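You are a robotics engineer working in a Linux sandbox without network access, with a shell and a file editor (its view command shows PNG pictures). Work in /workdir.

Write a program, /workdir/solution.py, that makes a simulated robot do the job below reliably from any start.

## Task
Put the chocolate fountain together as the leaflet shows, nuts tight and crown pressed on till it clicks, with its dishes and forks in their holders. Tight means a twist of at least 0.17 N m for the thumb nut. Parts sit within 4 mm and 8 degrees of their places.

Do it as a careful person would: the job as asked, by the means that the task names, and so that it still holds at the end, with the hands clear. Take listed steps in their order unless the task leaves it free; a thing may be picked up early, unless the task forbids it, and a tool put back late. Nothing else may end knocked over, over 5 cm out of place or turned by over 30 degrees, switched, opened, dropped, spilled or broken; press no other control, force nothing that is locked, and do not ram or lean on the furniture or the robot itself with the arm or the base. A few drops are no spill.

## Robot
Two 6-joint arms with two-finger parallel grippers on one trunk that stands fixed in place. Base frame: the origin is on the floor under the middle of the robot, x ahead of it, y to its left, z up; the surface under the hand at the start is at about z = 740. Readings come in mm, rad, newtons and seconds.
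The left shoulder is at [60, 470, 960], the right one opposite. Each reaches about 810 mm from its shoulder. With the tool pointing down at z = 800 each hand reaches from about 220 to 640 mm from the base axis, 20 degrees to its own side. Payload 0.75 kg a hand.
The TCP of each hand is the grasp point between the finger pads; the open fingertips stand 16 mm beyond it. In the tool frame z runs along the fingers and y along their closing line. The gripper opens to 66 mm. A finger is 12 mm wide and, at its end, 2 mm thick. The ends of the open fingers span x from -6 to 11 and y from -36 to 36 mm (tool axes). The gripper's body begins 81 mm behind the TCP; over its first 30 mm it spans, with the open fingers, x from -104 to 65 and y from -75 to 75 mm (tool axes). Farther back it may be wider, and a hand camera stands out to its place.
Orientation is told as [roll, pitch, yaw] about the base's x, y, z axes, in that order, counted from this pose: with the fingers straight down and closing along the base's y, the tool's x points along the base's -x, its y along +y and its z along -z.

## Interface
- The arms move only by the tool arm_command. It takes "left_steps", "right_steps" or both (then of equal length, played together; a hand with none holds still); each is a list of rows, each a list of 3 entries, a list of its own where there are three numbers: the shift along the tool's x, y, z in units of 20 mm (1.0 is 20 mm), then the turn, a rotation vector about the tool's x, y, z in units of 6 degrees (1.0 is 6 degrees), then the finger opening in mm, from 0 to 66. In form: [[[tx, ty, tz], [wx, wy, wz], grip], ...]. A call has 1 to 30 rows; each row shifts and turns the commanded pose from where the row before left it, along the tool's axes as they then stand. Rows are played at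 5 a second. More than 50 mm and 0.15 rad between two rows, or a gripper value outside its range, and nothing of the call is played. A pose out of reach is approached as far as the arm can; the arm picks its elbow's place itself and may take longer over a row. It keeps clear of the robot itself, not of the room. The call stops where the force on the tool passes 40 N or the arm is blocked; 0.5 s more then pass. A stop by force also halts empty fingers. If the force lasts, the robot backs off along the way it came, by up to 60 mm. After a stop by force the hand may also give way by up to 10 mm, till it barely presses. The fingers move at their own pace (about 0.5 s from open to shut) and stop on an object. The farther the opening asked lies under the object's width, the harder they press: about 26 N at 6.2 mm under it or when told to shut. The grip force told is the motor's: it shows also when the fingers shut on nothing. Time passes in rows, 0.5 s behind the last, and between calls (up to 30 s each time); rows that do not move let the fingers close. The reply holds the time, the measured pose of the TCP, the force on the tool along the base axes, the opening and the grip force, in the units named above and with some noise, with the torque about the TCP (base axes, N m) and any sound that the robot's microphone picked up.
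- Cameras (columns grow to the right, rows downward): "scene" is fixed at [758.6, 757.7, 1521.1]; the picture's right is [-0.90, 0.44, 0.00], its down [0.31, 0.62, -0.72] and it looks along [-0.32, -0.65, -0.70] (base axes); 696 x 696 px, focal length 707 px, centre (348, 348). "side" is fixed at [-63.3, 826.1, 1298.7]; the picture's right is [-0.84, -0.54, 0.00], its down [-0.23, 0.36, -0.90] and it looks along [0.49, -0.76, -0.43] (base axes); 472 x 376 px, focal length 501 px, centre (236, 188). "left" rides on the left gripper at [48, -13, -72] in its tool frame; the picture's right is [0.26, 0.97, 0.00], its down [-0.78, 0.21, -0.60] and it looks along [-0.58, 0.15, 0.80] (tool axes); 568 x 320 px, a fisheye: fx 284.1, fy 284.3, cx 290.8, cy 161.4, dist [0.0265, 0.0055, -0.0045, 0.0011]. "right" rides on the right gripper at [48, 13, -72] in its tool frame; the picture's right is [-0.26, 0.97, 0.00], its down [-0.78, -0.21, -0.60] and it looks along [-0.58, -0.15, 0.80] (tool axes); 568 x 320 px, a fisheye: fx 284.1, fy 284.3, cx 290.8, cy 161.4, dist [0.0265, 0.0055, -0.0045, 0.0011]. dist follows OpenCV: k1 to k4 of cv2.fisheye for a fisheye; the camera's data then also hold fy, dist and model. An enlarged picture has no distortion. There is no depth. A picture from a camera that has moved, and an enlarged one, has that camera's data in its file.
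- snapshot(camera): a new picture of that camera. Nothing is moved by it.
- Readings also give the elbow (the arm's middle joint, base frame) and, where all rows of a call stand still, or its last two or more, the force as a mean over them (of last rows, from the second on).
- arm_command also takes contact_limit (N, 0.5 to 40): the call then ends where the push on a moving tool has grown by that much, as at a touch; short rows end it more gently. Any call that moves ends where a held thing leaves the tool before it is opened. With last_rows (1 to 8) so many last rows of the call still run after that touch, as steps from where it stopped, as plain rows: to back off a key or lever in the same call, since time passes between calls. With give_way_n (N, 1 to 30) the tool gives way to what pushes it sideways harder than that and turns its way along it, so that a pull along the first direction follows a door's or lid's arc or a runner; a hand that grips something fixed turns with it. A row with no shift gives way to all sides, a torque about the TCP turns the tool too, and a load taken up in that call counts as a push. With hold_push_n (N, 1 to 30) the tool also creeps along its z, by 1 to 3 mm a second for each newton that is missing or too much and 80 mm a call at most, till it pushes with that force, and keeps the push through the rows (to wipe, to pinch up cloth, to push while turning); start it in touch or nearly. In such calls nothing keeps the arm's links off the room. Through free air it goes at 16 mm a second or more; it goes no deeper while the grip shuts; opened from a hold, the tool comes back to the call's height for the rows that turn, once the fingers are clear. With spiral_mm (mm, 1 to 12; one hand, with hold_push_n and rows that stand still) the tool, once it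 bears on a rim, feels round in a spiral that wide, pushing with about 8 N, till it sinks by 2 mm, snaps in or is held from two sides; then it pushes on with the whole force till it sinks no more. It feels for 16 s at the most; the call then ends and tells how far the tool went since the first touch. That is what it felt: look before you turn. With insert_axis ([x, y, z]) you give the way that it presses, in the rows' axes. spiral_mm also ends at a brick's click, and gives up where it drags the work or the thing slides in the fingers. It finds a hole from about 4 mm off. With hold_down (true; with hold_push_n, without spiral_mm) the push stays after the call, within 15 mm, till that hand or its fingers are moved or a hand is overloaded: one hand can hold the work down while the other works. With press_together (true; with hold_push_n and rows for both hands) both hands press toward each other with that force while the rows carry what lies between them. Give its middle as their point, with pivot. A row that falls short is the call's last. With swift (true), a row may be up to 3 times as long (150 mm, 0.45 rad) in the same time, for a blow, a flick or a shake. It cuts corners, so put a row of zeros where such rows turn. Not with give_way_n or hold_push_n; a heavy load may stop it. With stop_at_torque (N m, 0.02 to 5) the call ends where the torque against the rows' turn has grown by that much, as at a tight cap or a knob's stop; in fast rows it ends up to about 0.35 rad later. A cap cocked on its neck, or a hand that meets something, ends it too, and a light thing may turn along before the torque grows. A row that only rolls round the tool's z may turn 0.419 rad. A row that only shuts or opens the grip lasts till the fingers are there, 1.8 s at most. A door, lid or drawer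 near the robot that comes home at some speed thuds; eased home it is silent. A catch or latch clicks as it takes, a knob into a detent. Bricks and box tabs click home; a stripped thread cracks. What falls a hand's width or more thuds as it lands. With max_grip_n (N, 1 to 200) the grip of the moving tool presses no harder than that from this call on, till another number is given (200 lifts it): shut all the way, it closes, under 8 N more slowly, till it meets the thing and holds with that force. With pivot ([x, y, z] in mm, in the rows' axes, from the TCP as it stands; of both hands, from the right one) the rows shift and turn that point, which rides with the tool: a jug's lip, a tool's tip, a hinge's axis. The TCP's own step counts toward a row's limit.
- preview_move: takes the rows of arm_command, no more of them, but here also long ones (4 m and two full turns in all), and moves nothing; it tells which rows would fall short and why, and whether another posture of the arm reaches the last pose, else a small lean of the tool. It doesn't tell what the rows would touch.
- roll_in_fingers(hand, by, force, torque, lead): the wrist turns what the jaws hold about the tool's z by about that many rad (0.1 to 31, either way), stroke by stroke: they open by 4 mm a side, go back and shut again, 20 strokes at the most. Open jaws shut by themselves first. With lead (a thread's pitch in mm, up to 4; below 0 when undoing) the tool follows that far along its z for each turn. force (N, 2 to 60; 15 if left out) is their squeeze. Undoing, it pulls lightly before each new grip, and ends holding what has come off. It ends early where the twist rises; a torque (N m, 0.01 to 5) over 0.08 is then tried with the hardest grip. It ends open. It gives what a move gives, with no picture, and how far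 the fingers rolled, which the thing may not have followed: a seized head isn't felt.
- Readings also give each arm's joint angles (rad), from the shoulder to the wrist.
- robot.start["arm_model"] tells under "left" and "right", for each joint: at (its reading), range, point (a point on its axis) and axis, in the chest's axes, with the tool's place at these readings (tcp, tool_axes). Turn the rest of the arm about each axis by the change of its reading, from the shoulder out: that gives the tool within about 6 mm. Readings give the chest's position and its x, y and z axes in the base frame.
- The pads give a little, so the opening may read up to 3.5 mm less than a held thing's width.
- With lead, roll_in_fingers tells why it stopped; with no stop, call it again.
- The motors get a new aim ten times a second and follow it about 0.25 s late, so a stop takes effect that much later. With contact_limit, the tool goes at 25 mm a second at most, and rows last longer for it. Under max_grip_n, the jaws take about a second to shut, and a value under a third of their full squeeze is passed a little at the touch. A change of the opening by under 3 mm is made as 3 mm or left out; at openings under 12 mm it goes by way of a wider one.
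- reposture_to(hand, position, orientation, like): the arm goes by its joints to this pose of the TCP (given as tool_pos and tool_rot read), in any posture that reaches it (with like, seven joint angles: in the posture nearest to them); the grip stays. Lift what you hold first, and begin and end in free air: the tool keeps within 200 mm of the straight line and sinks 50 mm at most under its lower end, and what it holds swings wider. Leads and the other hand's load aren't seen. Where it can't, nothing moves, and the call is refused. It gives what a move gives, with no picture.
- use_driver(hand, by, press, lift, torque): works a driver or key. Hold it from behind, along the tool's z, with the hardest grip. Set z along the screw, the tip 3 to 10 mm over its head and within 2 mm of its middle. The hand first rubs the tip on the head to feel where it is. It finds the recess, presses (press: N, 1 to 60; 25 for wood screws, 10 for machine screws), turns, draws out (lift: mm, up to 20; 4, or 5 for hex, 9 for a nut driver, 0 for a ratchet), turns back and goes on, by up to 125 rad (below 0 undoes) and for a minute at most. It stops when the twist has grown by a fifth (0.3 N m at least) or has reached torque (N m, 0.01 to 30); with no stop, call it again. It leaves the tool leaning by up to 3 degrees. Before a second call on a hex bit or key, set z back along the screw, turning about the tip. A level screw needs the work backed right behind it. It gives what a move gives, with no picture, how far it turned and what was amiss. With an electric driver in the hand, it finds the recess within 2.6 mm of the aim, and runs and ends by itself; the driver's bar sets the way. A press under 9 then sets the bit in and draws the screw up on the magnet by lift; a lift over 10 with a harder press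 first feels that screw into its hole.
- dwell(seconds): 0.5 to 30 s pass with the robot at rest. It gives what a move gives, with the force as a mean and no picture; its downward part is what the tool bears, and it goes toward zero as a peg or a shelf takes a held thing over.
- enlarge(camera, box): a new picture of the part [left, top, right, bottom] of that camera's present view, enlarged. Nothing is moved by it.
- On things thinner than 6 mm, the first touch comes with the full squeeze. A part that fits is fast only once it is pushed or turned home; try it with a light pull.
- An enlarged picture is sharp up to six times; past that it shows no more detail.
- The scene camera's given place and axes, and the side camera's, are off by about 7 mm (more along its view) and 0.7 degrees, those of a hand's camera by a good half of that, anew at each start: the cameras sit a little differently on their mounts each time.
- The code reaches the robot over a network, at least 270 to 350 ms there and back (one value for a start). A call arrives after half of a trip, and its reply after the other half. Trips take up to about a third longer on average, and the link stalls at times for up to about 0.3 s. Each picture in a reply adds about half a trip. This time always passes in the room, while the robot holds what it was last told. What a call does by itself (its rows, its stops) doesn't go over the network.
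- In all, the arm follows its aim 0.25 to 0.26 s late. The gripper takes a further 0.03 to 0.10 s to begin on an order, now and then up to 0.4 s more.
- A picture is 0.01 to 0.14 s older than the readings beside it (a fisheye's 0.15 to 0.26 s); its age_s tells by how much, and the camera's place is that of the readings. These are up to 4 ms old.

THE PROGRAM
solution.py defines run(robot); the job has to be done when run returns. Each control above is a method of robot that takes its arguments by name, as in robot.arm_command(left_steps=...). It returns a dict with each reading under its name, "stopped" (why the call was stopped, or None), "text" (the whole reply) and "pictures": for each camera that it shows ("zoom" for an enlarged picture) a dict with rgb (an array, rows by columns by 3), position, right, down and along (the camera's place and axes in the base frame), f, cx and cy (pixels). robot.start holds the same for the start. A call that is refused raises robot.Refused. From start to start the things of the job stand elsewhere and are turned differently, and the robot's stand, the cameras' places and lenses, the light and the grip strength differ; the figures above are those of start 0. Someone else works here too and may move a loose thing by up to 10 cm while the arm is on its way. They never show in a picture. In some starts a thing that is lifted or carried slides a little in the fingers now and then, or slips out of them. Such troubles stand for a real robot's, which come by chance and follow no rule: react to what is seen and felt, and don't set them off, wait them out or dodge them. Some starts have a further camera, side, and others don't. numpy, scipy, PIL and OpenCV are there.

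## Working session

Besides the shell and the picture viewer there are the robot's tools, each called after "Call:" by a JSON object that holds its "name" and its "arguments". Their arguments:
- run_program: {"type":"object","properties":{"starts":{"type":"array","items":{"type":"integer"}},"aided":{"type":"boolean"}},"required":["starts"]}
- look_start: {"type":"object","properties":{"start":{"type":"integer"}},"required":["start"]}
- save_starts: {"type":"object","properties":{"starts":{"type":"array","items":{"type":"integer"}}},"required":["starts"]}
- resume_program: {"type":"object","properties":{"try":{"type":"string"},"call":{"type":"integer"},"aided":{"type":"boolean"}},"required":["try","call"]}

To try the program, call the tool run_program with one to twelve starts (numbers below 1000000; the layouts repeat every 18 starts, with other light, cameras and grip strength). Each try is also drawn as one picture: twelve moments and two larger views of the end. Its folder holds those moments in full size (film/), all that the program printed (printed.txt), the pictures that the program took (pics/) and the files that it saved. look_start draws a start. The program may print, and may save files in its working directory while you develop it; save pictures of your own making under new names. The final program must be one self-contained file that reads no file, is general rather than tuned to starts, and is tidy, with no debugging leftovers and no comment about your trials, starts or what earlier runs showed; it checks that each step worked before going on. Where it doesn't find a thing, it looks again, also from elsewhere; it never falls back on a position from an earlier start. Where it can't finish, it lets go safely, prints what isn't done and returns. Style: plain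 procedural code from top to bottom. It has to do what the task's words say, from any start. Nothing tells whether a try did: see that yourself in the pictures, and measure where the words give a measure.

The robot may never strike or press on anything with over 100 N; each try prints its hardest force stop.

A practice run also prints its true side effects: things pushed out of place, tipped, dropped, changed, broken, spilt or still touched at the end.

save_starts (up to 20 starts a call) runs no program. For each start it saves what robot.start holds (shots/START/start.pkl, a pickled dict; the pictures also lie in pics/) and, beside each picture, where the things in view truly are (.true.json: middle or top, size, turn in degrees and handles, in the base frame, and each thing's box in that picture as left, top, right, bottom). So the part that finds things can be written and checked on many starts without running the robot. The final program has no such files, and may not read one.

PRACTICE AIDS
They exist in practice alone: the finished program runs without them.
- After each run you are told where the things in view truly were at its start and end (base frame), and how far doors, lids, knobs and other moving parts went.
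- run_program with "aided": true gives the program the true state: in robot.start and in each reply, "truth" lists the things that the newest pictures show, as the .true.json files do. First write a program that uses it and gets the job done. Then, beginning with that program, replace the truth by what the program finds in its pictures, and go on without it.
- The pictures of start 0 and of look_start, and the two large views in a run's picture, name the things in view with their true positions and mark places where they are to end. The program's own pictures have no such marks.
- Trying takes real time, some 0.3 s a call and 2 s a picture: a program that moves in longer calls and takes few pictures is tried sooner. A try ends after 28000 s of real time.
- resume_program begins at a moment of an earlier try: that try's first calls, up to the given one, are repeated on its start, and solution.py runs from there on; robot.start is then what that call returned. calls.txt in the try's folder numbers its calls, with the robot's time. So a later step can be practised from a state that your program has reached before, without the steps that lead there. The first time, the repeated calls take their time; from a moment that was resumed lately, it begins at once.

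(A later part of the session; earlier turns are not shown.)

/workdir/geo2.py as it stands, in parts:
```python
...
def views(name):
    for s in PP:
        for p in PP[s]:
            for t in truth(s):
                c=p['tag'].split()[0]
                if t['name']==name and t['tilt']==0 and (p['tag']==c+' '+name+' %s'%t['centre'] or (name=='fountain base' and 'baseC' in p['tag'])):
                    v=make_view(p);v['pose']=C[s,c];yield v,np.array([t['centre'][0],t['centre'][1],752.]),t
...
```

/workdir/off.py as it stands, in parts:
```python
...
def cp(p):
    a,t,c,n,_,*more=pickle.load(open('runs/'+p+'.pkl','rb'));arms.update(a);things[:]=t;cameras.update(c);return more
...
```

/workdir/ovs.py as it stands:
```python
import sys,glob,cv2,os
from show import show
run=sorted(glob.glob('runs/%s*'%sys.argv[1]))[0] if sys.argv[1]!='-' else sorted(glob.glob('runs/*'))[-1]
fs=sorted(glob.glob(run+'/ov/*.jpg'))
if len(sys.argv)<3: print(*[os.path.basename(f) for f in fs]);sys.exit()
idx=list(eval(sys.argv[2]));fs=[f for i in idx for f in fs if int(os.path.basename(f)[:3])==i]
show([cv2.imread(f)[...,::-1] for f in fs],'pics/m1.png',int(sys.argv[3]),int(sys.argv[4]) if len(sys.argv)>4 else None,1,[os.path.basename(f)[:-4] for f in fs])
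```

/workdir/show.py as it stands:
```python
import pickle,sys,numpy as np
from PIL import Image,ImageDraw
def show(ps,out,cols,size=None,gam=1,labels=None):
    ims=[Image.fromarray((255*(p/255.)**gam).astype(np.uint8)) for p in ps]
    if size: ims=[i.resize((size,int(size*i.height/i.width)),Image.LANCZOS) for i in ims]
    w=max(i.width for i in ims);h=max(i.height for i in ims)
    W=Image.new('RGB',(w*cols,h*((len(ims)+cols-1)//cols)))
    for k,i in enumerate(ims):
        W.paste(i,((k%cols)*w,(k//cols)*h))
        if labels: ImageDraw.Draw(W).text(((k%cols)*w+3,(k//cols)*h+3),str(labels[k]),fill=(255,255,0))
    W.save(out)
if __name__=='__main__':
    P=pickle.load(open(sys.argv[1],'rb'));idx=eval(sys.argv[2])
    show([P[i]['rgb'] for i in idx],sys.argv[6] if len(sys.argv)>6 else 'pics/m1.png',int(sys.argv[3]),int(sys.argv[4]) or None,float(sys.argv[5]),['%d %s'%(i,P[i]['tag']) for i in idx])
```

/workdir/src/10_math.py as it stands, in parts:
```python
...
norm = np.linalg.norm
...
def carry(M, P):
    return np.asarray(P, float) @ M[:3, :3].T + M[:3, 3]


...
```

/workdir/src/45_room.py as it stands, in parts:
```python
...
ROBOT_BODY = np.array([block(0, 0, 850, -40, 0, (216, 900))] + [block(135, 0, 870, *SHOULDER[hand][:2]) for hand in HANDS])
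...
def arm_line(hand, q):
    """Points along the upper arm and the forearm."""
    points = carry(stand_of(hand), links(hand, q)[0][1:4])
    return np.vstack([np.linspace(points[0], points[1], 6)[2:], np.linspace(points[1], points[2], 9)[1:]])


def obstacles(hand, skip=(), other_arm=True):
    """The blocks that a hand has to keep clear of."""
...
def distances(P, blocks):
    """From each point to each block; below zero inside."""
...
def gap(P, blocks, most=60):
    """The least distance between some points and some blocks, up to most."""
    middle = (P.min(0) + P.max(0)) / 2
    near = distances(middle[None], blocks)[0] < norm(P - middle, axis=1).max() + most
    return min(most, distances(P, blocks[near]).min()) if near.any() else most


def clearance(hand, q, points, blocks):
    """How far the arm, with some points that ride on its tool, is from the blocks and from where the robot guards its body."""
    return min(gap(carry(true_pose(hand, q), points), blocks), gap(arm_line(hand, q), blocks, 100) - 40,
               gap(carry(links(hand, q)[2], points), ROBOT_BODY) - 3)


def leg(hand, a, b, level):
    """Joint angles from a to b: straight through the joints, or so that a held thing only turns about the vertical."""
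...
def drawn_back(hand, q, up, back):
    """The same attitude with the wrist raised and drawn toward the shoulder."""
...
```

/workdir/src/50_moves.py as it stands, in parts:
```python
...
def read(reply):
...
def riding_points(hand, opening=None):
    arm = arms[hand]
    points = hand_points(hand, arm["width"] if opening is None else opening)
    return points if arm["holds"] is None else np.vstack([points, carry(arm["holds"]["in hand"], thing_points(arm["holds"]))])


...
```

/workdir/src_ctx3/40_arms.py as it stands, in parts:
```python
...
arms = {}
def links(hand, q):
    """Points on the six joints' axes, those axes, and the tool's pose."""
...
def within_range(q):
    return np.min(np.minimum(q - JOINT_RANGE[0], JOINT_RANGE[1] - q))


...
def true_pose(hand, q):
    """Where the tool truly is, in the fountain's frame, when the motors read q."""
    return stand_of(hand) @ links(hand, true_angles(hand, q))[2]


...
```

View /workdir/runs/037_start105/film.png

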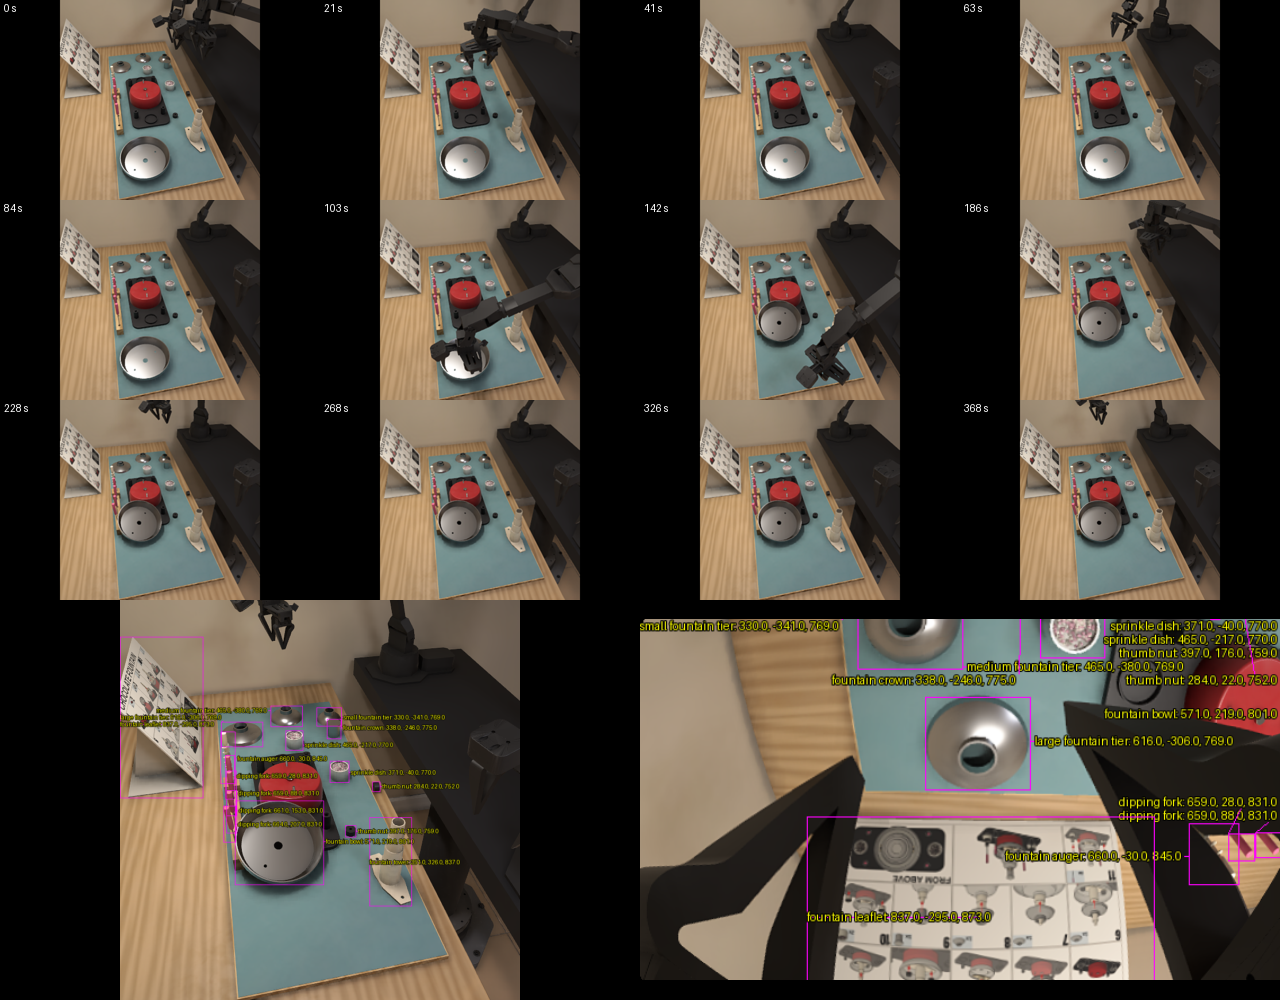

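```bash
cd /workdir && echo 65; grep -n -v TEXT runs/037_start65/printed.txt | cut -c1-170 | sed -n '14,18p;26,36p'; echo 26;  grep -n -v TEXT runs/037_start26/printed.txt | cut -c1-170 | sed -n '18,34p'; echo 46; grep -B6 -A3 "1524\] TROUBLE" runs/037_start46/printed.txt | cut -c1-170; echo 58; grep -B6 -A12 "1361\] TROUBLE" runs/037_start58/printed.txt | cut -c1-170; python3 ovs.py 037_start24 "[13,14,15,17]" 4 400
```

```text
65
14:[137] miss [-0.22 -0.19 -0.33] width 1.8
15:[140] held bowl left o17 0.84 n138 [-18.9  382.81  43.85] lean [ 0.35 -1.2 ] yaw 155.92
16:[144] TROUBLE the left arm was stopped in row 6 (left hand): the held thing left the tool; the commanded pose is now the measured one
17:[150] held bowl left o18 0.21 n116 [ 45.98 420.1   37.47] lean [3.61 5.85] yaw 169.57
18:[150] held bowl left o19 0.23 n116 [ 45.45 420.59  38.83] lean [4.58 5.02] yaw 169.57
26:[162] BASE 0.76 1260 [-0.02 -0.04  0.  ] lean [-0. -0.] yaw 0.00
27:[169] above bowl left o24 0.20 n138 [-50.87 330.83 201.43] lean [-10.67  -1.5 ] yaw 146.10
28:[169] TROUBLE the bowl is not where it was
29:[178] held bowl left o25 0.17 n126 [ 21.35 385.77  38.68] lean [9.72 4.66] yaw 147.24
30:[178] held bowl left o26 0.16 n130 [ 24.57 385.99  37.33] lean [12.49  3.78] yaw 149.74
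31:While clearing the left hand: the bowl is not seen in the left hand
32:[184] held bowl left o27 0.16 n127 [ 23.99 387.56  39.03] lean [10.34  4.6 ] yaw 148.53
33:[184] held bowl left o28 0.17 n142 [ 19.69 389.78  24.17] lean [15.77 -0.3 ] yaw 147.58
34:While clearing the left hand: the bowl is not seen in the left hand
35:[190] held bowl left o29 0.17 n126 [ 23.71 387.38  39.34] lean [10.37  4.64] yaw 148.43
36:[190] held bowl left o30 0.21 n143 [ 18.95 389.6   24.6 ] lean [16.37 -0.34] yaw 147.19
26
18:[131] BASE 0.73 1265 [-0.01 -0.   -0.  ] lean [-0.  0.] yaw -0.00
19:[139] above bowl left o20 0.23 n127 [-54.2  298.14 198.16] lean [ 9.35 -1.45] yaw 138.72
20:[139] TROUBLE the bowl is not where it was
21:[148] held bowl left o21 0.15 n169 [ 28.86 396.44  16.07] lean [ 5.94 -8.35] yaw -39.53
22:[148] held bowl left o22 0.15 n166 [ 36.38 394.06  12.8 ] lean [-12.62  -3.54] yaw -42.72
23:While clearing the left hand: the bowl is not seen in the left hand
24:[155] held bowl left o23 0.16 n161 [ 52.63 388.8   37.33] lean [-5.12  1.21] yaw -30.39
25:[155] held bowl left o24 0.13 n221 [ 58.81 393.02  14.34] lean [-21.39  -5.47] yaw -35.31
26:While clearing the left hand: the bowl is not seen in the left hand
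27:[161] held bowl left o25 0.17 n160 [ 54.8  387.88  35.78] lean [-4.55  1.69] yaw -29.48
28:[161] held bowl left o26 0.13 n171 [ 34.86 394.66  15.22] lean [-3.42 -6.23] yaw -41.55
29:While clearing the left hand: the bowl is not seen in the left hand
30:[161] BASE 0.73 1267 [ 0.01  0.01 -0.  ] lean [-0.  0.] yaw 0.00
31:[170] above bowl left o27 0.91 n293 [ 73.54 329.12  -1.01] lean [0.07 0.01] yaw 17.51
32:[170] PLAN bowl left direct 1.2 [ 73.54 329.12  -1.01] [ 0.  0. 70.]
33:[178] close bowl left o28 0.89 n168 [ 73.25 328.75  -1.41] lean [0.18 0.07] yaw 17.42
34:[181] close bowl left o29 0.89 n156 [ 72.92 328.58  -1.41] lean [0.25 0.11] yaw 17.33
46
[1493] PLAN dish left direct 2.9 [-181.68  -68.39    0.04] [  0. 152.  12.]
[1506] close dish left o210 0.87 n268 [-181.55  -68.74   -0.1 ] lean [0.   0.03] yaw -0.49
[1509] close dish left o211 0.88 n277 [-181.63  -68.93   -0.26] lean [0.04 0.  ] yaw -0.49
[1515] miss [-0.21  0.77 -1.04] width 49.8
[1519] held dish left o212 0.73 n271 [-181.39  -68.56   50.27] lean [-0.37  0.12] yaw -0.28
   TEXT ['heard: thud, thud'] ['heard']
[1524] TROUBLE the left arm was stopped in row 10 (left hand): the held thing left the tool; the commanded pose is now the measured one
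[1533] BASE 0.77 605 [-0.01  0.02 -0.  ] lean [ 0. -0.] yaw -0.00
[1612] PLAN dish right relay 4.8 [ -40.37 -299.39   -0.2 ] [-160.  -60.    0.]
[1640] close dish right o213 0.92 n235 [ -40.09 -301.08   -0.51] lean [-0.16 -0.03] yaw -0.49
58
[1335] BASE 0.79 840 [0.1 0.1 0. ] lean [0. 0.] yaw 0.00
[1335] PLAN small tier right direct 3.0 [-143.56 -259.97   -0.02] [  0.04   0.47 188.89]
[1344] close small tier right o169 0.84 n222 [-145.68 -260.7    -0.46] lean [-0.1  -0.04] yaw -3.67
[1347] close small tier right o170 0.91 n222 [-145.57 -260.44   -0.46] lean [-0.1  -0.01] yaw -3.67
[1354] miss [1.19 0.41 0.67] width 33.8
[1358] held small tier right o171 0.84 n190 [-141.49 -259.52   49.82] lean [-0.92 -0.16] yaw -3.96
[1361] TROUBLE the right arm was stopped in row 6 (right hand): the held thing left the tool; the commanded pose is now the measured one
[1371] BASE 0.79 841 [0. 0. 0.] lean [0. 0.] yaw 0.00
[1371] PLAN small tier right direct 2.9 [-127.8  -249.1    -0.09] [  0.04   0.47 188.89]
[1381] close small tier right o172 0.84 n219 [-128.65 -248.63   -0.51] lean [-0.08 -0.  ] yaw -0.00
[1384] close small tier right o173 0.88 n212 [-129.02 -248.47   -0.41] lean [-0.03 -0.06] yaw -0.00
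[1391] miss [ 1.44 -0.    0.39] width 33.8
[1394] held small tier right o174 0.86 n187 [-126.01 -248.03   52.38] lean [-0.46 -0.15] yaw -0.10
[1404] held small tier right o175 0.79 n187 [ -0.12   1.75 272.58] lean [ 0.85 -0.08] yaw -90.31
[1404] measure small tier side o178 0.50 n56 [  0.7    2.39 273.57] lean [ 0.2  -0.93] yaw -90.31
[1404] MEASURED small tier [ 1.59  1.2  83.64] [ 0.64 -0.61] True
[1411] MEASURED small tier [ 1.08 -1.38 42.57] [0.01 0.4 ] True
[1420] peck aim [0. 0.] hover [ 0.83  0.52 37.22] got [-0.36 -0.49 27.17] [-0.8 -0.9 -2.2]
[1423] MEASURED small tier [0.36 0.2  0.15] [0.06 0.18] True
```

View /workdir/pics/m1.png

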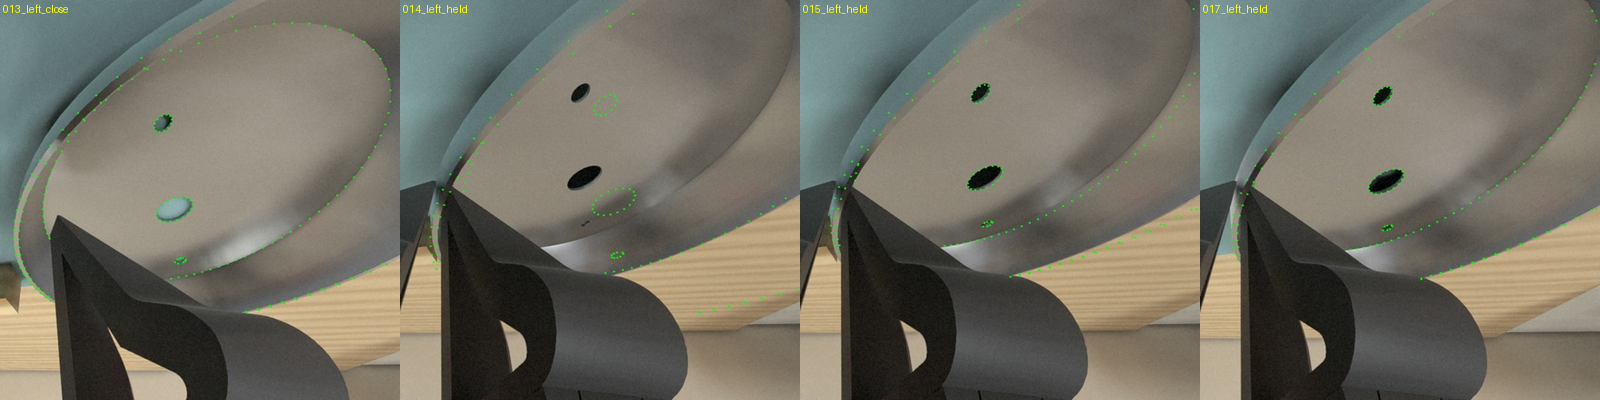

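```bash
cd /workdir && cat > t31.py <<'E'
import pickle,re,sys,glob,numpy as np
np.set_printoptions(suppress=True,precision=1)
for run in sorted(glob.glob('runs/%s_*'%sys.argv[1])):
    V=[(d['t'],d['name'],d['things']) for d in pickle.load(open(run+'/views.pkl','rb'))]
    out=[];n=0
    for l in open(run+'/printed.txt'):
        m=re.match(r'\[(\d+)\] held ([a-z ]+) (left|right) o(\d+) ([\d.]+) n\d+ \[(.*?)\] lean \[(.*?)\]',l)
        if not m or float(m[5])<.55: continue
        t=int(m[1]);p=np.array(m[6].split(),float);ln=np.array(m[7].split(),float);n+=1
        vs=[v for v in V if abs(v[0]-t)<.6 and v[1]==m[3]]
        if not vs: continue
        P=min([M for nme,M in vs[0][2] if nme==m[2]],key=lambda M:np.linalg.norm(M[:3,3]-p),default=None)
        if P is None: continue
        d=p-P[:3,3];dl=ln-P[:2,2]*57.3
        if np.linalg.norm(d)>4 or np.linalg.norm(dl)>3: out.append('%d %s %s d%s l%s'%(t,m[2],m[5],d,dl))
    print(run,n,*out,sep='\n   ')
E
python3 t31.py 037
```

```text
runs/037_start105
   1
   115 bowl 0.84 d[ 5.6  1.4 -1.8] l[ 0.1 -1.5]
runs/037_start20
   45
   115 bowl 0.76 d[ 0.5  3.5 -4.6] l[ 2.6 -2. ]
   194 tower 0.61 d[-2.3  4.2 -0.4] l[ 1.1 -2.1]
   194 tower 0.61 d[-3.   5.1 -0.3] l[ 1.3 -2.3]
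   1107 auger 0.62 d[ -4.9 -14.3   1.3] l[1.5 4.2]
   1107 auger 0.62 d[3.  7.7 0.9] l[-1.2 -3.2]
   1110 auger 0.61 d[ 8.6 19.5  0.8] l[-2.8 -6.5]
   1110 auger 0.62 d[ 9.3 20.9  1.1] l[-3.1 -7. ]
   1117 auger 0.58 d[-5.7 -0.  -0.3] l[ 1.5 -0. ]
   1117 auger 0.59 d[-5.6  0.  -0.3] l[ 1.4 -0.1]
   1878 fork 0.55 d[3.  4.8 0.6] l[-0.4  0.1]
runs/037_start24
   1
   122 bowl 0.80 d[ -2.8  -4.9 -17.8] l[4.7 7.4]
runs/037_start26
   14
   191 bowl 0.79 d[-3.9 -2.4 -2. ] l[ 1.  -1.1]
runs/037_start39
   13
   117 bowl 0.73 d[ -6.7  -1.8 -10.2] l[ 5.7 -2.6]
   125 bowl 0.79 d[-0.9  1.6 -4.4] l[ 1.6 -2. ]
   142 bowl 0.76 d[ 0.9 -3.3  8.2] l[-3.1  4.9]
runs/037_start45
   34
   119 bowl 0.80 d[ 5.8  0.7 -3.2] l[-0.5 -1.6]
   194 tower 0.65 d[-4.  -2.4 -0.2] l[1.7 0.9]
   194 tower 0.64 d[-3.9 -2.2 -0.2] l[1.7 0.9]
   1733 fork 0.92 d[4.4 0.8 1. ] l[-1.1  0.7]
runs/037_start46
   28
   1662 dish 0.83 d[-0.1 -0.2 -6.4] l[0.1 0. ]
   1719 dish 0.79 d[-0.1 -0.3 -5.5] l[0.2 0.8]
runs/037_start58
   31
   117 bowl 0.80 d[ 4.8  2.9 -2.9] l[ 0.2 -1.5]
   207 tower 0.67 d[-1.3  4.1  0.6] l[ 0.6 -2.3]
runs/037_start65
   1
   140 bowl 0.84 d[-5.2  0.7 -2.1] l[-0.2 -1.3]
runs/037_start77
   8
   142 bowl 0.82 d[-5.1 -1.5 -1.4] l[ 0.5 -1.1]
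runs/037_start85
   35
runs/037_start97
   44
   1141 auger 0.81 d[ 9.7 33.6  5.5] l[-3.1 -8.6]
   1164 auger 0.64 d[-4.5 -8.   1. ] l[0.4 0.5]
   1169 auger 0.75 d[4.5 1.5 0.2] l[-2.  -0.6]
   1360 medium tier 0.77 d[-4.  -0.7  0.6] l[5.1 2.4]
   1853 fork 0.57 d[ 3.6 -1.1  4.8] l[-0.3 -0.2]
   1853 fork 0.64 d[15.1 -9.3  0.3] l[-4.1  2.6]
   2017 fork 0.61 d[ 5.8 -0.9  9.6] l[-2.7  0.6]
   2054 fork 0.64 d[ 6.4 -4.   3.5] l[0.1 0.3]
   2054 fork 0.63 d[11.5 -6.2  5.6] l[-3.8  2.1]
   2059 fork 0.92 d[  9.8 -11.2  -5.9] l[-1.2  2.1]
   2091 fork 0.59 d[11.6  1.2  1.9] l[-7.1  1.2]
```

```bash
cd /workdir && ls runs/037_start46/film runs/037_start46 | head -40; python3 - <<'E'
import json,glob
for f in glob.glob('shots/10/pics/*scene*.true.json'):
    for x in json.load(open(f))['things']: print({k:v for k,v in x.items() if k!='box'})
E
python3 ovs.py 037_start45 "range(241,253)" 6 266; grep -n -A22 "PLAN fork" runs/037_start45/printed.txt | head -30 | cut -c1-190
```

```text
runs/037_start46:
calls.txt
cp_00.pkl
cp_00p.pkl
cp_01.pkl
cp_01p.pkl
cp_02.pkl
cp_02p.pkl
cp_03.pkl
cp_03p.pkl
cp_04.pkl
cp_04p.pkl
cp_05.pkl
cp_05p.pkl
cp_06.pkl
cp_06p.pkl
cp_07.pkl
cp_07p.pkl
cp_08.pkl
cp_08p.pkl
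cp_09.pkl
cp_09p.pkl
cp_cal.pkl
cp_trouble.pkl
film
film.png
ov
pics
printed.txt
solution.py
views.pkl

runs/037_start46/film:
00_0s.png
01_58s.png
02_120s.png
03_202s.png
04_318s.png
05_487s.png
06_670s.png
{'name': 'fountain bowl', 'centre': [580.0, 385.0, 770.0], 'size': [191.0, 191.0, 36.0], 'yaw': -179.0, 'tilt': 0, 'foot_top_z': [752.0, 788.0]}
{'name': 'fountain tower', 'centre': [386.0, 402.0, 837.0], 'size': [140.0, 52.0, 170.0], 'yaw': -117.0, 'tilt': 0, 'foot_top_z': [752.0, 922.0]}
{'name': 'fountain auger', 'centre': [660.0, -30.0, 845.0], 'size': [18.0, 18.0, 186.0], 'yaw': -90.0, 'tilt': 0, 'foot_top_z': [752.0, 938.0]}
{'name': 'large fountain tier', 'centre': [595.0, -280.0, 769.0], 'size': [128.0, 128.0, 34.0], 'yaw': -90.0, 'tilt': 0, 'foot_top_z': [752.0, 786.0]}
{'name': 'medium fountain tier', 'centre': [518.0, -429.0, 769.0], 'size': [104.0, 104.0, 34.0], 'yaw': -58.0, 'tilt': 0, 'foot_top_z': [752.0, 786.0]}
{'name': 'small fountain tier', 'centre': [345.0, -275.0, 769.0], 'size': [80.0, 80.0, 34.0], 'yaw': -146.0, 'tilt': 0, 'foot_top_z': [752.0, 786.0]}
{'name': 'sprinkle dish', 'centre': [334.0, -40.0, 770.0], 'size': [51.0, 51.0, 36.0], 'yaw': 18.0, 'tilt': 0, 'foot_top_z': [752.0, 788.0]}
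{'name': 'sprinkle dish', 'centre': [477.0, -271.0, 770.0], 'size': [51.0, 51.0, 36.0], 'yaw': -109.0, 'tilt': 0, 'foot_top_z': [752.0, 788.0]}
{'name': 'dipping fork', 'centre': [659.0, 208.0, 831.0], 'size': [12.0, 12.0, 158.0], 'yaw': -90.0, 'tilt': 2, 'foot_top_z': [752.0, 910.0]}
{'name': 'dipping fork', 'centre': [661.0, 153.0, 831.0], 'size': [12.0, 12.0, 158.0], 'yaw': -90.0, 'tilt': 2, 'foot_top_z': [752.0, 910.0]}
{'name': 'dipping fork', 'centre': [659.0, 88.0, 831.0], 'size': [12.0, 12.0, 158.0], 'yaw': -90.0, 'tilt': 2, 'foot_top_z': [752.0, 910.0]}
{'name': 'dipping fork', 'centre': [659.0, 28.0, 831.0], 'size': [12.0, 12.0, 158.0], 'yaw': -90.0, 'tilt': 2, 'foot_top_z': [752.0, 910.0]}
{'name': 'thumb nut', 'centre': [291.0, 98.0, 753.0], 'size': [25.0, 25.0, 14.0], 'yaw': 80.0, 'tilt': 40, 'foot_top_z': [738.0, 768.0]}
{'name': 'thumb nut', 'centre': [410.0, 283.0, 759.0], 'size': [25.0, 25.0, 14.0], 'yaw': 159.0, 'tilt': 0, 'foot_top_z': [752.0, 766.0]}
{'name': 'fountain crown', 'centre': [382.0, 223.0, 775.0], 'size': [43.0, 43.0, 46.0], 'yaw': -83.0, 'tilt': 0, 'foot_top_z': [752.0, 798.0]}
{'name': 'fountain base', 'centre': [515.0, 30.0, 798.0], 'size': [380.0, 176.0, 92.0], 'yaw': -90.0, 'tilt': 0, 'foot_top_z': [752.0, 844.0]}
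401:[1700] PLAN fork right direct 4.0 [144.87   3.06  -0.  ] [  64. -124.   12.]
402-[1700] lean fork scene o240 0.76 n158 [145.19   4.16   0.15] lean [-1.82 -5.07] yaw -1.39
403-[1700] lean fork side o241 0.76 n158 [145.19   4.16   0.15] lean [-1.82 -5.07] yaw -1.39
404-[1720] close fork right o242 0.89 n74 [145.05   3.19   0.41] lean [-1.25 -3.31] yaw -1.75
405-[1724] close fork right o243 0.92 n72 [145.1    3.48   0.03] lean [-1.83 -4.13] yaw -2.00
406-[1730] miss [-0.39  0.65  0.95] width 10.8
407-[1733] held fork right o244 0.92 n65 [139.41  -3.86   2.51] lean [-0.11 -0.91] yaw -1.92
408-[1733] swing fork scene o245 0.56 n155 [142.79   3.94   3.65] lean [-1.98 -3.91] yaw -2.07
409-[1733] swing fork side o246 0.56 n155 [142.79   3.94   3.65] lean [-1.98 -3.91] yaw -2.07
410-   TEXT ['stops so far: 1'] ['stops so far']
411-[1738] TROUBLE the right arm was stopped in row 6 (right hand): the arm was blocked; the commanded pose is now the measured one
412-[1738] swing fork scene o247 0.41 n168 [140.55   4.43  10.38] lean [-1.42 -5.53] yaw -2.25
413-[1738] swing fork side o248 0.41 n168 [140.55   4.43  10.38] lean [-1.42 -5.53] yaw -2.25
414-   TEXT ['stops so far: 1'] ['stops so far']
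415-While clearing the right hand: the right arm was stopped in row 6 (right hand): the held thing left the tool; the commanded pose is now the measured one
416-   TEXT ['stops so far: 1'] ['stops so far']
417-   TEXT ['stops so far: 1'] ['stops so far']
418-   TEXT ['stops so far: 1'] ['stops so far']
419-   TEXT ['stops so far: 1'] ['stops so far']
420-[1756] BASE 0.81 634 [-0.03 -0.03 -0.  ] lean [-0. -0.] yaw -0.01
421:[1756] PLAN fork left relay 3.3 [144.71 123.11  -0.  ] [-64. 124.  12.]
422-[1756] lean fork scene o249 0.78 n113 [144.1  120.93   0.06] lean [2.36 4.26] yaw 1.34
423-[1756] lean fork side o250 0.78 n113 [144.1  120.93   0.06] lean [2.36 4.26] yaw 1.34
424-   TEXT ['stops so far: 1'] ['stops so far']
425-[1795] close fork left o251 0.88 n104 [143.59 120.15  -0.39] lean [3.46 4.23] yaw 3.04
426-   TEXT ['stops so far: 1'] ['stops so far']
427-[1798] close fork left o252 0.90 n109 [142.38 120.03   0.04] lean [3.94 4.25] yaw 6.20
428-   TEXT ['stops so far: 1'] ['stops so far']
429-   TEXT ['stops so far: 1'] ['stops so far']
430-   TEXT ['stops so far: 1'] ['stops so far']
```

View /workdir/pics/m1.png

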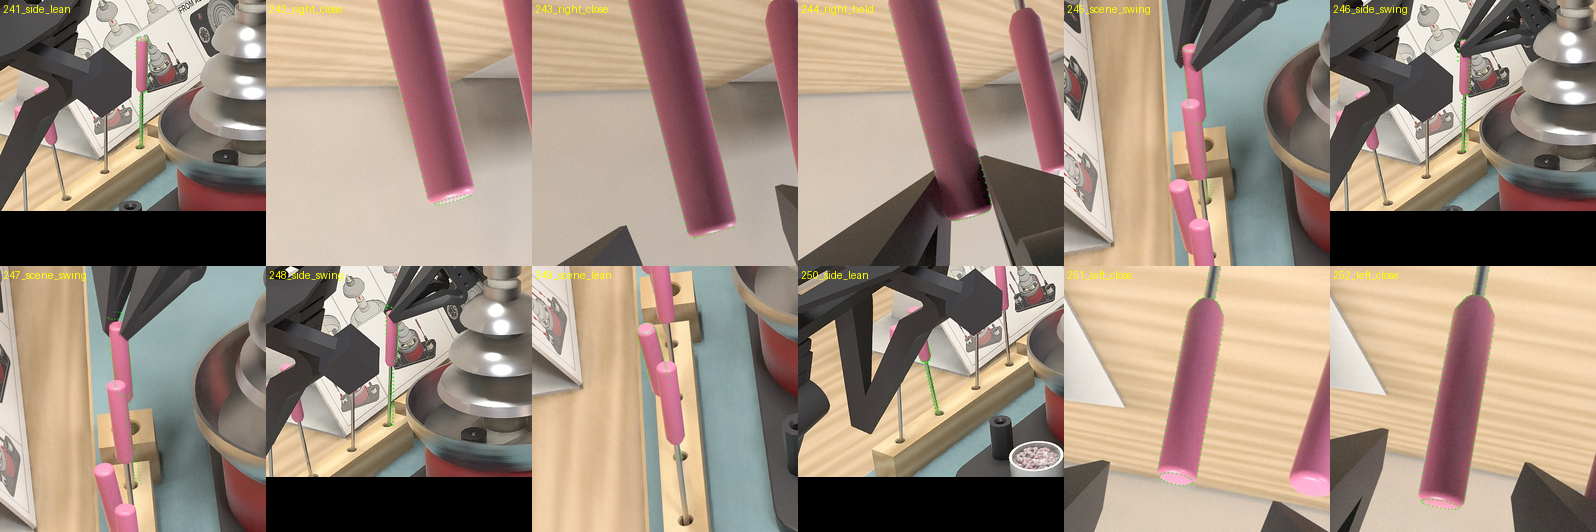

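```bash
cd /workdir && grep -B8 -A12 "1202\] TROUBLE" runs/037_start39/printed.txt | grep -v "stops so far" | cut -c1-180; grep -E "^(5[0-9][0-9]|6[0-9][0-9]) 1(1[89]|2)" runs/037_start39/calls.txt | tr '\n' ';'; cat geo0.py; cat > t32.py <<'E'
exec(open('off.py').read())
cp('037_start39/cp_trouble')
h='right';a=arms[h];print(a['q'],a['holds']['pose'],a['holds']['in hand'], arms['left']['q'])
pts=riding_points(h);B=obstacles(h);q=a['q']
print(clearance(h,q,pts,B))
P=carry(true_pose(h,q),pts);D=distances(P,B);print(np.sort(D.min(0))[:5],B[np.argsort(D.min(0))[:3]])
print(gap(arm_line(h,q),B,100)-40,gap(carry(links(h,q)[2],pts),ROBOT_BODY))
for up in (0,70,150,260):
  for back in (0,90,200):
    d=drawn_back(h,q,up,back);print(up,back,d,round(within_range(d),2),round(clearance(h,d,pts,B),1), leg(h,q,d,True) is not None)
E
python3 t32.py
```

```text
[1187] MEASURED bowl [-0.01  0.03  0.03] [0.   0.05] True
[1187] MEASURED tower [-0.02  0.22 -0.23] [0.09 0.03] True
[1187] CHECKPOINT 03 call 631
[1187] BASE 0.80 745 [ 0.02 -0.01  0.  ] lean [0. 0.] yaw -0.00
[1187] PLAN auger right direct 4.7 [144.86 -58.22  -0.  ] [ 0.    0.83 75.46]
[1187] lean auger scene o129 0.61 n569 [145.27 -58.42  -0.61] lean [-0.15 -0.37] yaw -27.50
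[1187] lean auger side o130 0.61 n569 [145.27 -58.42  -0.61] lean [-0.15 -0.37] yaw -27.50
[1202] TROUBLE the right arm was stopped in row 10 (right hand): the force on the tool passed its limit at 40 N (the readings are from after the stop); the commanded pose is now th
[1207] BASE 0.80 745 [-0.  0.  0.] lean [0. 0.] yaw -0.00
[1207] PLAN auger right direct 4.8 [145.27 -58.42  -0.61] [ 0.    0.83 75.46]
[1207] lean auger scene o131 0.61 n567 [145.56 -57.47  -0.86] lean [-0.2  -0.52] yaw -62.52
[1207] lean auger side o132 0.61 n567 [145.56 -57.47  -0.86] lean [-0.2  -0.52] yaw -62.52
[1222] close auger right o133 0.53 n212 [146.07 -57.94  -1.42] lean [-1.18 -0.3 ] yaw -59.35
[1226] close auger right o134 0.62 n245 [145.76 -57.98  -1.86] lean [-0.55 -0.21] yaw -55.26
624 1186.2 s arm_command;625 1187.3 s reposture_to;626 1187.7 s enlarge;627 1188.3 s enlarge;628 1189.1 s enlarge;629 1189.7 s enlarge;630 1190.7 s enlarge;631 1191.3 s enlarge;632 1192.3 s enlarge;633 1192.9 s enlarge;634 1195.3 s enlarge;635 1195.9 s enlarge;636 1202.2 s arm_command;637 1205.6 s arm_command;638 1206.8 s reposture_to;639 1207.2 s enlarge;640 1207.8 s enlarge;641 1210.2 s enlarge;642 1210.8 s enlarge;643 1220.6 s arm_command;644 1221.8 s arm_command;645 1222.2 s enlarge;646 1225.5 s arm_command;647 1225.9 s enlarge;648 1229.3 s arm_command;649 1230.8 s arm_command;650 1232.2 s arm_command;651 1234.4 s arm_command;652 1235.7 s arm_command;653 1239.2 s arm_command;654 1239.6 s enlarge;655 1243.5 s enlarge;656 1244.3 s enlarge;657 1246.6 s enlarge;658 1247.3 s enlarge;659 1252.2 s enlarge;660 1252.8 s enlarge;661 1255.1 s enlarge;662 1255.8 s enlarge;import pickle,json,glob,time,sys
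for f in sorted(glob.glob('src/*.py')): exec(compile(open(f).read(),f,'exec'))
from show import show
np.set_printoptions(suppress=True,linewidth=200,precision=2)
shp=make_shape
def truth(s):
    allt={}
    for f in glob.glob(f'shots/{s}/pics/*.true.json'):
        for x in json.load(open(f))['things']: allt[(x['name'],tuple(x['centre']))]=x
    return list(allt.values())
def draw(v,uvs,im=None,col=(0,255,0)):
    im=v['rgb'].copy() if im is None else im
    for p in uvs:
        if abs(p[0])<5000 and abs(p[1])<5000: cv2.circle(im,(int(round(p[0]*16)),int(round(p[1]*16))),12,col,-1,cv2.LINE_AA,4)
    return im
def rpose(r,h):
    a=r[h+'_tool_rot'];return frame(r[h+'_tool_pos'],turn(EZ*a[2])@turn(EY*a[1])@turn(EX*a[0])@DOWN)
[ 0.67  0.78  1.12 -2.69  0.04  2.59] [[  0.27   0.96   0.01 142.42]
 [ -0.96   0.27   0.01 -57.58]
 [  0.    -0.01   1.    48.23]
 [  0.     0.     0.     1.  ]] [[  0.01  -0.26  -0.97 176.04]
 [ -1.    -0.    -0.01   0.7 ]
 [  0.     0.97  -0.26  54.02]
 [  0.     0.     0.     1.  ]] [ 0.25 -0.45  1.85  0.    1.5  -0.  ]
8.919099886981243
[ 8.92 27.57 41.54 43.49 44.96] [[   144.84    -58.23     20.       20.        0.   -10000.       -0.       40.       -0.  ]
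 [   145.59     91.77     14.      115.        0.   -10000.        0.       35.       -0.  ]
 [     0.26      0.91      0.        0.       13.5  -10000.       72.76    242.76      0.02]]
60 60
0 0 [ 0.67  0.78  1.12 -2.69  0.04  2.59] -0.24 8.9 False
0 90 [ 0.67  0.5   1.65 -3.08  0.28  2.98] -0.23 -2.4 False
0 200 [ 0.67  0.21  2.12 -3.1   0.47  3.01] -0.25 28.8 False
70 0 [ 0.67  0.71  1.01 -0.13  0.14  0.03] -0.14 35.7 False
70 90 [ 0.67  0.39  1.56 -2.94  0.09  2.84] -0.19 29.4 False
70 200 [ 0.67  0.06  2.04 -3.07  0.24  2.97] -0.22 57 False
150 0 [ 0.67  0.69  0.78 -0.05  0.39 -0.05] 0.11 57 False
150 90 [ 0.67  0.32  1.39 -0.12  0.15  0.02] -0.13 57 False
150 200 [ 0.67 -0.04  1.87 -0.57  0.03  0.47] -0.25 57 False
260 0 [ 0.67  0.47  0.78 -0.03  0.61 -0.07] 0.23 57 False
260 90 [ 0.67  0.34  0.99 -0.04  0.53 -0.06] 0.25 57 False
260 200 [ 0.67 -0.07  1.54 -0.05  0.39 -0.05] 0.11 57 False
```

```bash
cd /workdir && cat t30.py; cat > t33.py <<'E'
import re,sys,numpy as np
np.set_printoptions(suppress=True,precision=1,linewidth=200)
for s in sys.argv[1:]:
    print('==',s);S=[]
    for l in open('runs/%s/printed.txt'%s):
        m=re.match(r'\[(\d+)\] stroke \[(.*?)\] \[(.*?)\] w ([\d.]+) lag (\S+) tw (\S+)',l)
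        if m: S.append((np.array(m[2].split(),float),np.array(m[3].split(),float),float(m[4]),float(m[5]),float(m[6])))
        m=re.match(r'\[(\d+)\] screw nut (\w+) o\d+ (\S+) n\d+ \[(.*?)\]',l)
        if m:
            p=np.array(m[4].split(),float)
            print(m[1],m[2][0],m[3],p,*([np.mean([x[0] for x in S],0),np.mean([x[1] for x in S],0),'w%.1f'%np.mean([x[2] for x in S]),'lag',' '.join('%.0f'%x[3] for x in S),'tw',' '.join('%.0f'%(100*x[4]) for x in S)] if S else []));S=[]
E
python3 t33.py 037_start58 037_start45
```

```text
import re,sys
for run in sys.argv[1:]:
    print('==',run);tw=[];n=0
    for l in open('runs/%s/printed.txt'%run):
        m=re.search(r'stroke .* w ([\d.]+) lag ([-\d.]+) tw ([-\d.]+)',l)
        if m: tw.append(float(m[3]))
        m=re.search(r'screw nut (\w+) o\d+ ([\d.]+) n\d+ \[(.*?)\]',l)
        if m:
            p=[float(x) for x in m[3].split()]
            if p[2]<80.6 or not tw: print('  ',m[1][0],'%5.1f %5.1f %5.1f'%tuple(p),*['%d'%(100*t) for t in tw])
            tw=[];n+=1
            if n>34: break
== 037_start58
324 l 0.88 [-0.2 56.2 84.2]
367 l 0.91 [-2.5 57.3 83.3] [ 0.4 -0.3  0.2] [-2.  -0.6 -0.2] w23.7 lag -2 2 -2 2 2 5 tw -12 -3 -6 -11 2 -10
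395 l 0.91 [-4.1 58.2 82.5] [ 0.1  0.3 -0.1] [-2.2 -0.4 -1.1] w23.7 lag 7 2 2 -1 1 -2 tw 2 6 -6 11 -0 -6
423 l 0.90 [-6.  58.9 81.7] [-0.3  0.2  0. ] [-2.9 -0.6 -0.7] w23.7 lag 1 -4 -5 -3 -0 -2 tw -10 -2 2 -5 1 -5
451 l 0.94 [-8.  59.4 81. ] [-0.7  0.2 -0. ] [-2.7 -0.2 -0.6] w23.6 lag 4 -1 -3 5 1 3 tw -3 -2 -11 -5 -3 2
478 l 0.94 [-9.7 60.8 80.2] [-0.4  0.   0.2] [-2.9 -0.2 -0.6] w23.6 lag -4 0 0 -1 -3 4 tw -17 1 -2 1 -11 1
506 l 0.93 [-11.1  62.1  79.5] [-0.3  0.4  0.1] [-3.  -0.2 -0.5] w23.7 lag -0 -2 -2 7 1 2 tw -5 -0 -2 -7 -9 -4
522 l 0.96 [-12.2  61.9  78.9] [-0.7  0.2  0. ] [-2.5 -0.  -0.3] w23.7 lag 2 -0 7 -4 tw -12 -6 -11 -7
536 l 0.96 [-13.1  63.2  78.7] [ 0.1 -0.4 -0.1] [-2.4 -0.1 -0.9] w23.6 lag 2 0 3 -2 tw -8 -11 -7 -2
552 l 0.97 [-13.2  63.8  78.5] [-0.4  0.7  0.3] [-1.3  0.6  0.1] w23.6 lag -9 -2 -2 4 tw -0 -7 -10 2
566 l 0.94 [-13.9  64.4  78.4] [-0.3  0.   0.1] [-2.3 -0.2 -0.4] w23.6 lag 0 1 3 0 tw -5 -0 4 -0
581 l 0.96 [-14.1  65.9  78.2] [ 0.   0.3 -0.3] [-2.3  0.  -0.7] w23.6 lag -7 -2 3 1 tw -11 -4 -6 -11
596 l 0.97 [-14.2  65.5  78. ] [0.2 0.2 0.5] [-1.8 -0.4  0.1] w23.6 lag -6 -2 0 -4 tw -15 -3 -6 -10
612 l 0.97 [-15.1  66.3  78. ] [-0.2  0.3 -0.8] [-2.7 -1.   0.3] w23.4 lag 2 -9 2 16 tw -2 -11 14 20
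627 l 0.96 [-14.9  67.1  77.8] [ 0.1  0.2 -0. ] [-1.9 -0.1 -0.4] w23.7 lag 19 17 10 16 tw 21 23 9 16
642 l 0.97 [-14.8  66.7  77.6] [ 0.  -0.2 -0.5] [-1.5 -0.3 -0.7] w23.6 lag 26 22 20 9 tw 27 28 19 11
741 r 0.87 [ -1.7 -56.6  84.2]
784 r 0.94 [ -1.2 -57.2  84. ] [1.5 0.1 0.2] [0.8 0.1 0.2] w23.5 lag 21 16 11 14 12 11 tw 4 4 8 8 -4 10
812 r 0.92 [ -2.1 -57.7  83.5] [0.1 0.3 0.1] [-0.3  0.2 -1. ] w23.7 lag 6 2 8 6 4 8 tw 12 -1 4 -0 -3 3
840 r 0.91 [ -2.6 -57.8  82.7] [ 0.2 -0.3  0.2] [-0.3 -0.3  0.3] w23.5 lag 17 6 4 20 4 13 tw 9 1 5 7 -8 5
868 r 0.92 [ -2.6 -58.4  82.2] [ 0.5 -0.1  0.1] [-0. -0.  0.] w23.6 lag 8 12 6 10 2 12 tw 1 -5 1 -4 -2 6
896 r 0.92 [ -2.5 -58.5  82.2] [ 0.6 -0.2  0.1] [-0.2 -0.   0.1] w23.8 lag -5 14 15 -3 3 16 tw -0 6 8 -6 4 6
923 r 0.93 [ -2.6 -59.3  81.6] [ 0.6 -0.2 -0.1] [0.2 0.2 0. ] w23.4 lag 12 -1 -3 16 6 3 tw 4 -3 -6 4 -3 2
951 r 0.88 [ -2.5 -59.4  80.7] [ 0.6 -0.3  0.1] [-0.1 -0.   0.1] w23.7 lag 12 8 7 16 10 8 tw -5 -6 -5 5 -4 -1
979 r 0.91 [ -3.  -59.4  80.3] [ 0.2 -0.2 -0.1] [-0.  -0.1  0. ] w23.7 lag -7 10 0 9 -0 1 tw -4 12 -4 7 -1 -1
1007 r 0.91 [ -2.8 -60.7  79.9] [ 0.5 -0.2  0.2] [ 0.3 -0.1  0.3] w23.5 lag 20 7 1 2 11 17 tw 3 -1 -4 -4 -2 4
1035 r 0.87 [ -2.4 -60.4  79. ] [ 0.5 -0.3 -0.1] [-0.1 -0.2  0. ] w23.8 lag 18 24 11 16 2 13 tw -5 7 -1 -5 -1 3
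1050 r 0.91 [ -2.5 -61.   78.9] [0.7 0.1 0.1] [0.3 0.5 0.6] w23.5 lag 3 -6 -2 15 tw 1 -4 -1 3
1066 r 0.90 [ -2.7 -61.3  78.8] [ 0.1 -0.  -0. ] [0.  0.  0.2] w23.6 lag -6 -4 1 7 tw -3 -5 -5 -5
1082 r 0.88 [ -2.4 -60.8  78.2] [ 0.4 -0.5 -0.2] [-0.2 -1.1 -0. ] w23.6 lag 6 3 22 17 tw 1 11 26 25
1096 r 0.93 [ -2.2 -61.1  78.3] [-0.5  0.2  0.3] [-0.6 -2.3  0.7] w23.7 lag 18 13 11 22 tw 26 16 8 24
== 037_start45
303 l 0.91 [ 0.4 56.6 84.1]
346 l 0.92 [ 0.6 56.4 83.8] [-1.   0.2 -0.5] [ 0.1 -0.6 -0.5] w23.5 lag 6 4 0 1 4 3 tw 7 -1 3 2 0 2
374 l 0.93 [ 1.  56.4 83.2] [-0.2  0.  -0.2] [ 0.2 -1.3 -0.1] w23.4 lag 8 6 7 3 -1 -0 tw 2 -2 3 -0 -0 2
402 l 0.91 [ 1.5 56.8 83.1] [ 0.1  0.3 -0.3] [ 0.5 -1.2 -0.2] w23.4 lag 5 3 2 -2 4 -0 tw -3 -2 -3 -2 3 2
430 l 0.92 [ 1.8 56.  82.3] [ 0.1  0.2 -0.7] [ 0.7 -1.1 -0.1] w23.4 lag 4 5 6 4 2 5 tw 2 7 -1 -2 6 2
459 l 0.93 [ 2.1 56.1 81.5] [-0.1  0.2 -0.3] [ 0.7 -1.4  0. ] w23.4 lag 6 5 3 6 6 8 tw 4 2 5 1 -2 -0
487 l 0.94 [ 2.4 55.6 81.2] [ 0.1  0.2 -0.7] [ 1.  -1.2 -0.5] w23.5 lag 1 6 -0 5 7 7 tw -5 4 3 8 -1 0
516 l 0.95 [ 2.5 55.5 80.5] [-0.1  0.1 -0.2] [ 1.  -0.9  0. ] w23.5 lag 5 4 9 3 2 2 tw 0 6 3 -4 2 -3
544 l 0.89 [ 2.9 55.6 80.1] [-0.2  0.1 -0.3] [ 1.2 -0.8  0.1] w23.4 lag 1 5 -1 4 1 1 tw 2 -3 1 5 4 -2
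572 l 0.94 [ 2.9 55.7 79.8] [-0.3  0.1 -0.4] [ 1.1 -1.1 -0.1] w23.4 lag -1 1 6 2 4 4 tw -5 -2 9 1 8 -5
601 l 0.95 [ 3.  55.2 79.2] [-0.   0.4 -0.3] [ 1.3 -0.7  0.1] w23.4 lag -4 4 2 6 14 8 tw -6 3 9 -5 3 5
616 l 0.94 [ 2.7 55.7 79.1] [-0.   0.5 -0.3] [ 1.1 -0.4 -0.3] w23.7 lag 2 3 6 6 tw -5 6 13 5
632 l 0.92 [ 2.6 55.4 79. ] [ 0.   0.  -0.1] [ 0.8 -1.5  0.7] w23.5 lag 7 1 4 3 tw 3 0 7 5
646 l 0.93 [ 2.4 55.3 78.6] [-0.  -0.  -0.2] [ 1.  -0.3 -0.1] w23.9 lag 6 3 2 8 tw -2 -4 -1 5
661 l 0.94 [ 2.6 55.5 78.5] [ 0.1  0.3 -0.1] [ 1.1  0.2 -0.4] w23.7 lag 4 7 4 3 tw -2 7 6 3
675 l 0.92 [ 2.7 55.4 78.4] [ 0.1 -0.2 -0.2] [ 1.  -0.5 -0.5] w23.6 lag 1 11 3 5 tw -1 -6 2 2
689 l 0.91 [ 2.5 55.4 78.4] [-0.3  0.5 -0.2] [ 0.8 -1.1 -0.1] w23.6 lag 9 7 13 14 tw 9 3 6 18
704 l 0.92 [ 2.2 54.8 78.2] [ 0.1 -0.2 -0.1] [ 0.6 -2.6 -0.1] w24.0 lag 15 11 15 14 tw 18 12 13 15
718 l 0.95 [ 1.9 55.  78.1] [ 0.1  0.2 -0.3] [ 0.5 -2.6 -0.4] w23.9 lag 10 14 10 15 tw 15 20 16 16
734 l 0.94 [ 1.1 55.7 77.9] [-0.1  0.2 -0.2] [ 0.5 -2.6 -0.3] w23.9 lag 9 18 9 12 tw 10 16 11 10
749 l 0.92 [ 1.4 55.2 78.1] [ 0.1  0.1 -0.3] [ 0.5 -2.7  0.2] w23.9 lag 9 18 9 13 tw 11 15 16 18
763 l 0.92 [ 1.1 55.8 78.2] [-0.3  0.   0.2] [ 0.1 -2.7  0.2] w23.8 lag 1 18 16 10 tw 11 20 13 7
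779 l 0.91 [ 1.  55.8 78.2] [ 0.1  0.  -0.5] [ 0.4 -2.8 -0. ] w23.8 lag 8 18 12 12 tw 13 18 18 12
937 r 0.87 [ -0.3 -55.9  84.6]
980 r 0.86 [ -0.7 -56.7  84.2] [ 1.5  0.3 -0.9] [-0.3 -0.  -0.8] w23.7 lag 7 11 25 17 22 22 tw -6 -1 4 2 4 -1
1007 r 0.88 [ -1.  -56.5  83.3] [ 0.5  0.1 -0.4] [-0.5 -0.2 -0.2] w23.9 lag 34 31 38 27 32 24 tw 6 -0 6 -1 7 -3
1035 r 0.88 [ -2.  -57.2  82.7] [ 0.1  0.3 -0.3] [-0.7 -0.   0. ] w23.7 lag 31 30 33 32 21 37 tw 3 4 6 -3 1 0
1063 r 0.89 [ -1.8 -57.2  81.3] [-0.1  0.3 -0.4] [-0.8 -0.4 -0.2] w23.7 lag 25 28 33 24 27 43 tw -2 6 5 1 7 7
1090 r 0.91 [ -2.  -57.7  81.1] [-0.3  0.4 -0.5] [-0.7  0.  -0.1] w23.8 lag 34 21 19 27 18 22 tw 9 2 4 1 -4 2
1118 r 0.90 [ -2.1 -57.5  79.7] [-0.6  0.2 -0.4] [-1.  -0.1 -0.2] w23.8 lag 34 18 37 27 35 36 tw -1 5 4 -2 -0 -0
1146 r 0.90 [ -2.4 -58.5  79.6] [-0.1  0.3 -0.4] [-0.9 -0.2 -0.3] w23.8 lag 31 16 28 31 13 20 tw 5 -4 3 -2 -2 7
1175 r 0.88 [ -2.1 -58.   78.5] [-0.1  0.1 -0.4] [-1.3 -1.3 -0.3] w23.8 lag 20 32 17 28 32 42 tw 0 4 -4 8 26 16
1190 r 0.91 [ -2.  -57.8  78.2] [-0.1  0.6  0.3] [-1.5 -2.4  0.3] w24.0 lag 19 21 22 27 tw 14 1 22 19
1205 r 0.90 [ -1.4 -57.6  78.2] [ 0.2  0.1 -0. ] [-1.2 -2.3  0.2] w23.9 lag 12 13 26 12 tw 17 -1 20 15
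```

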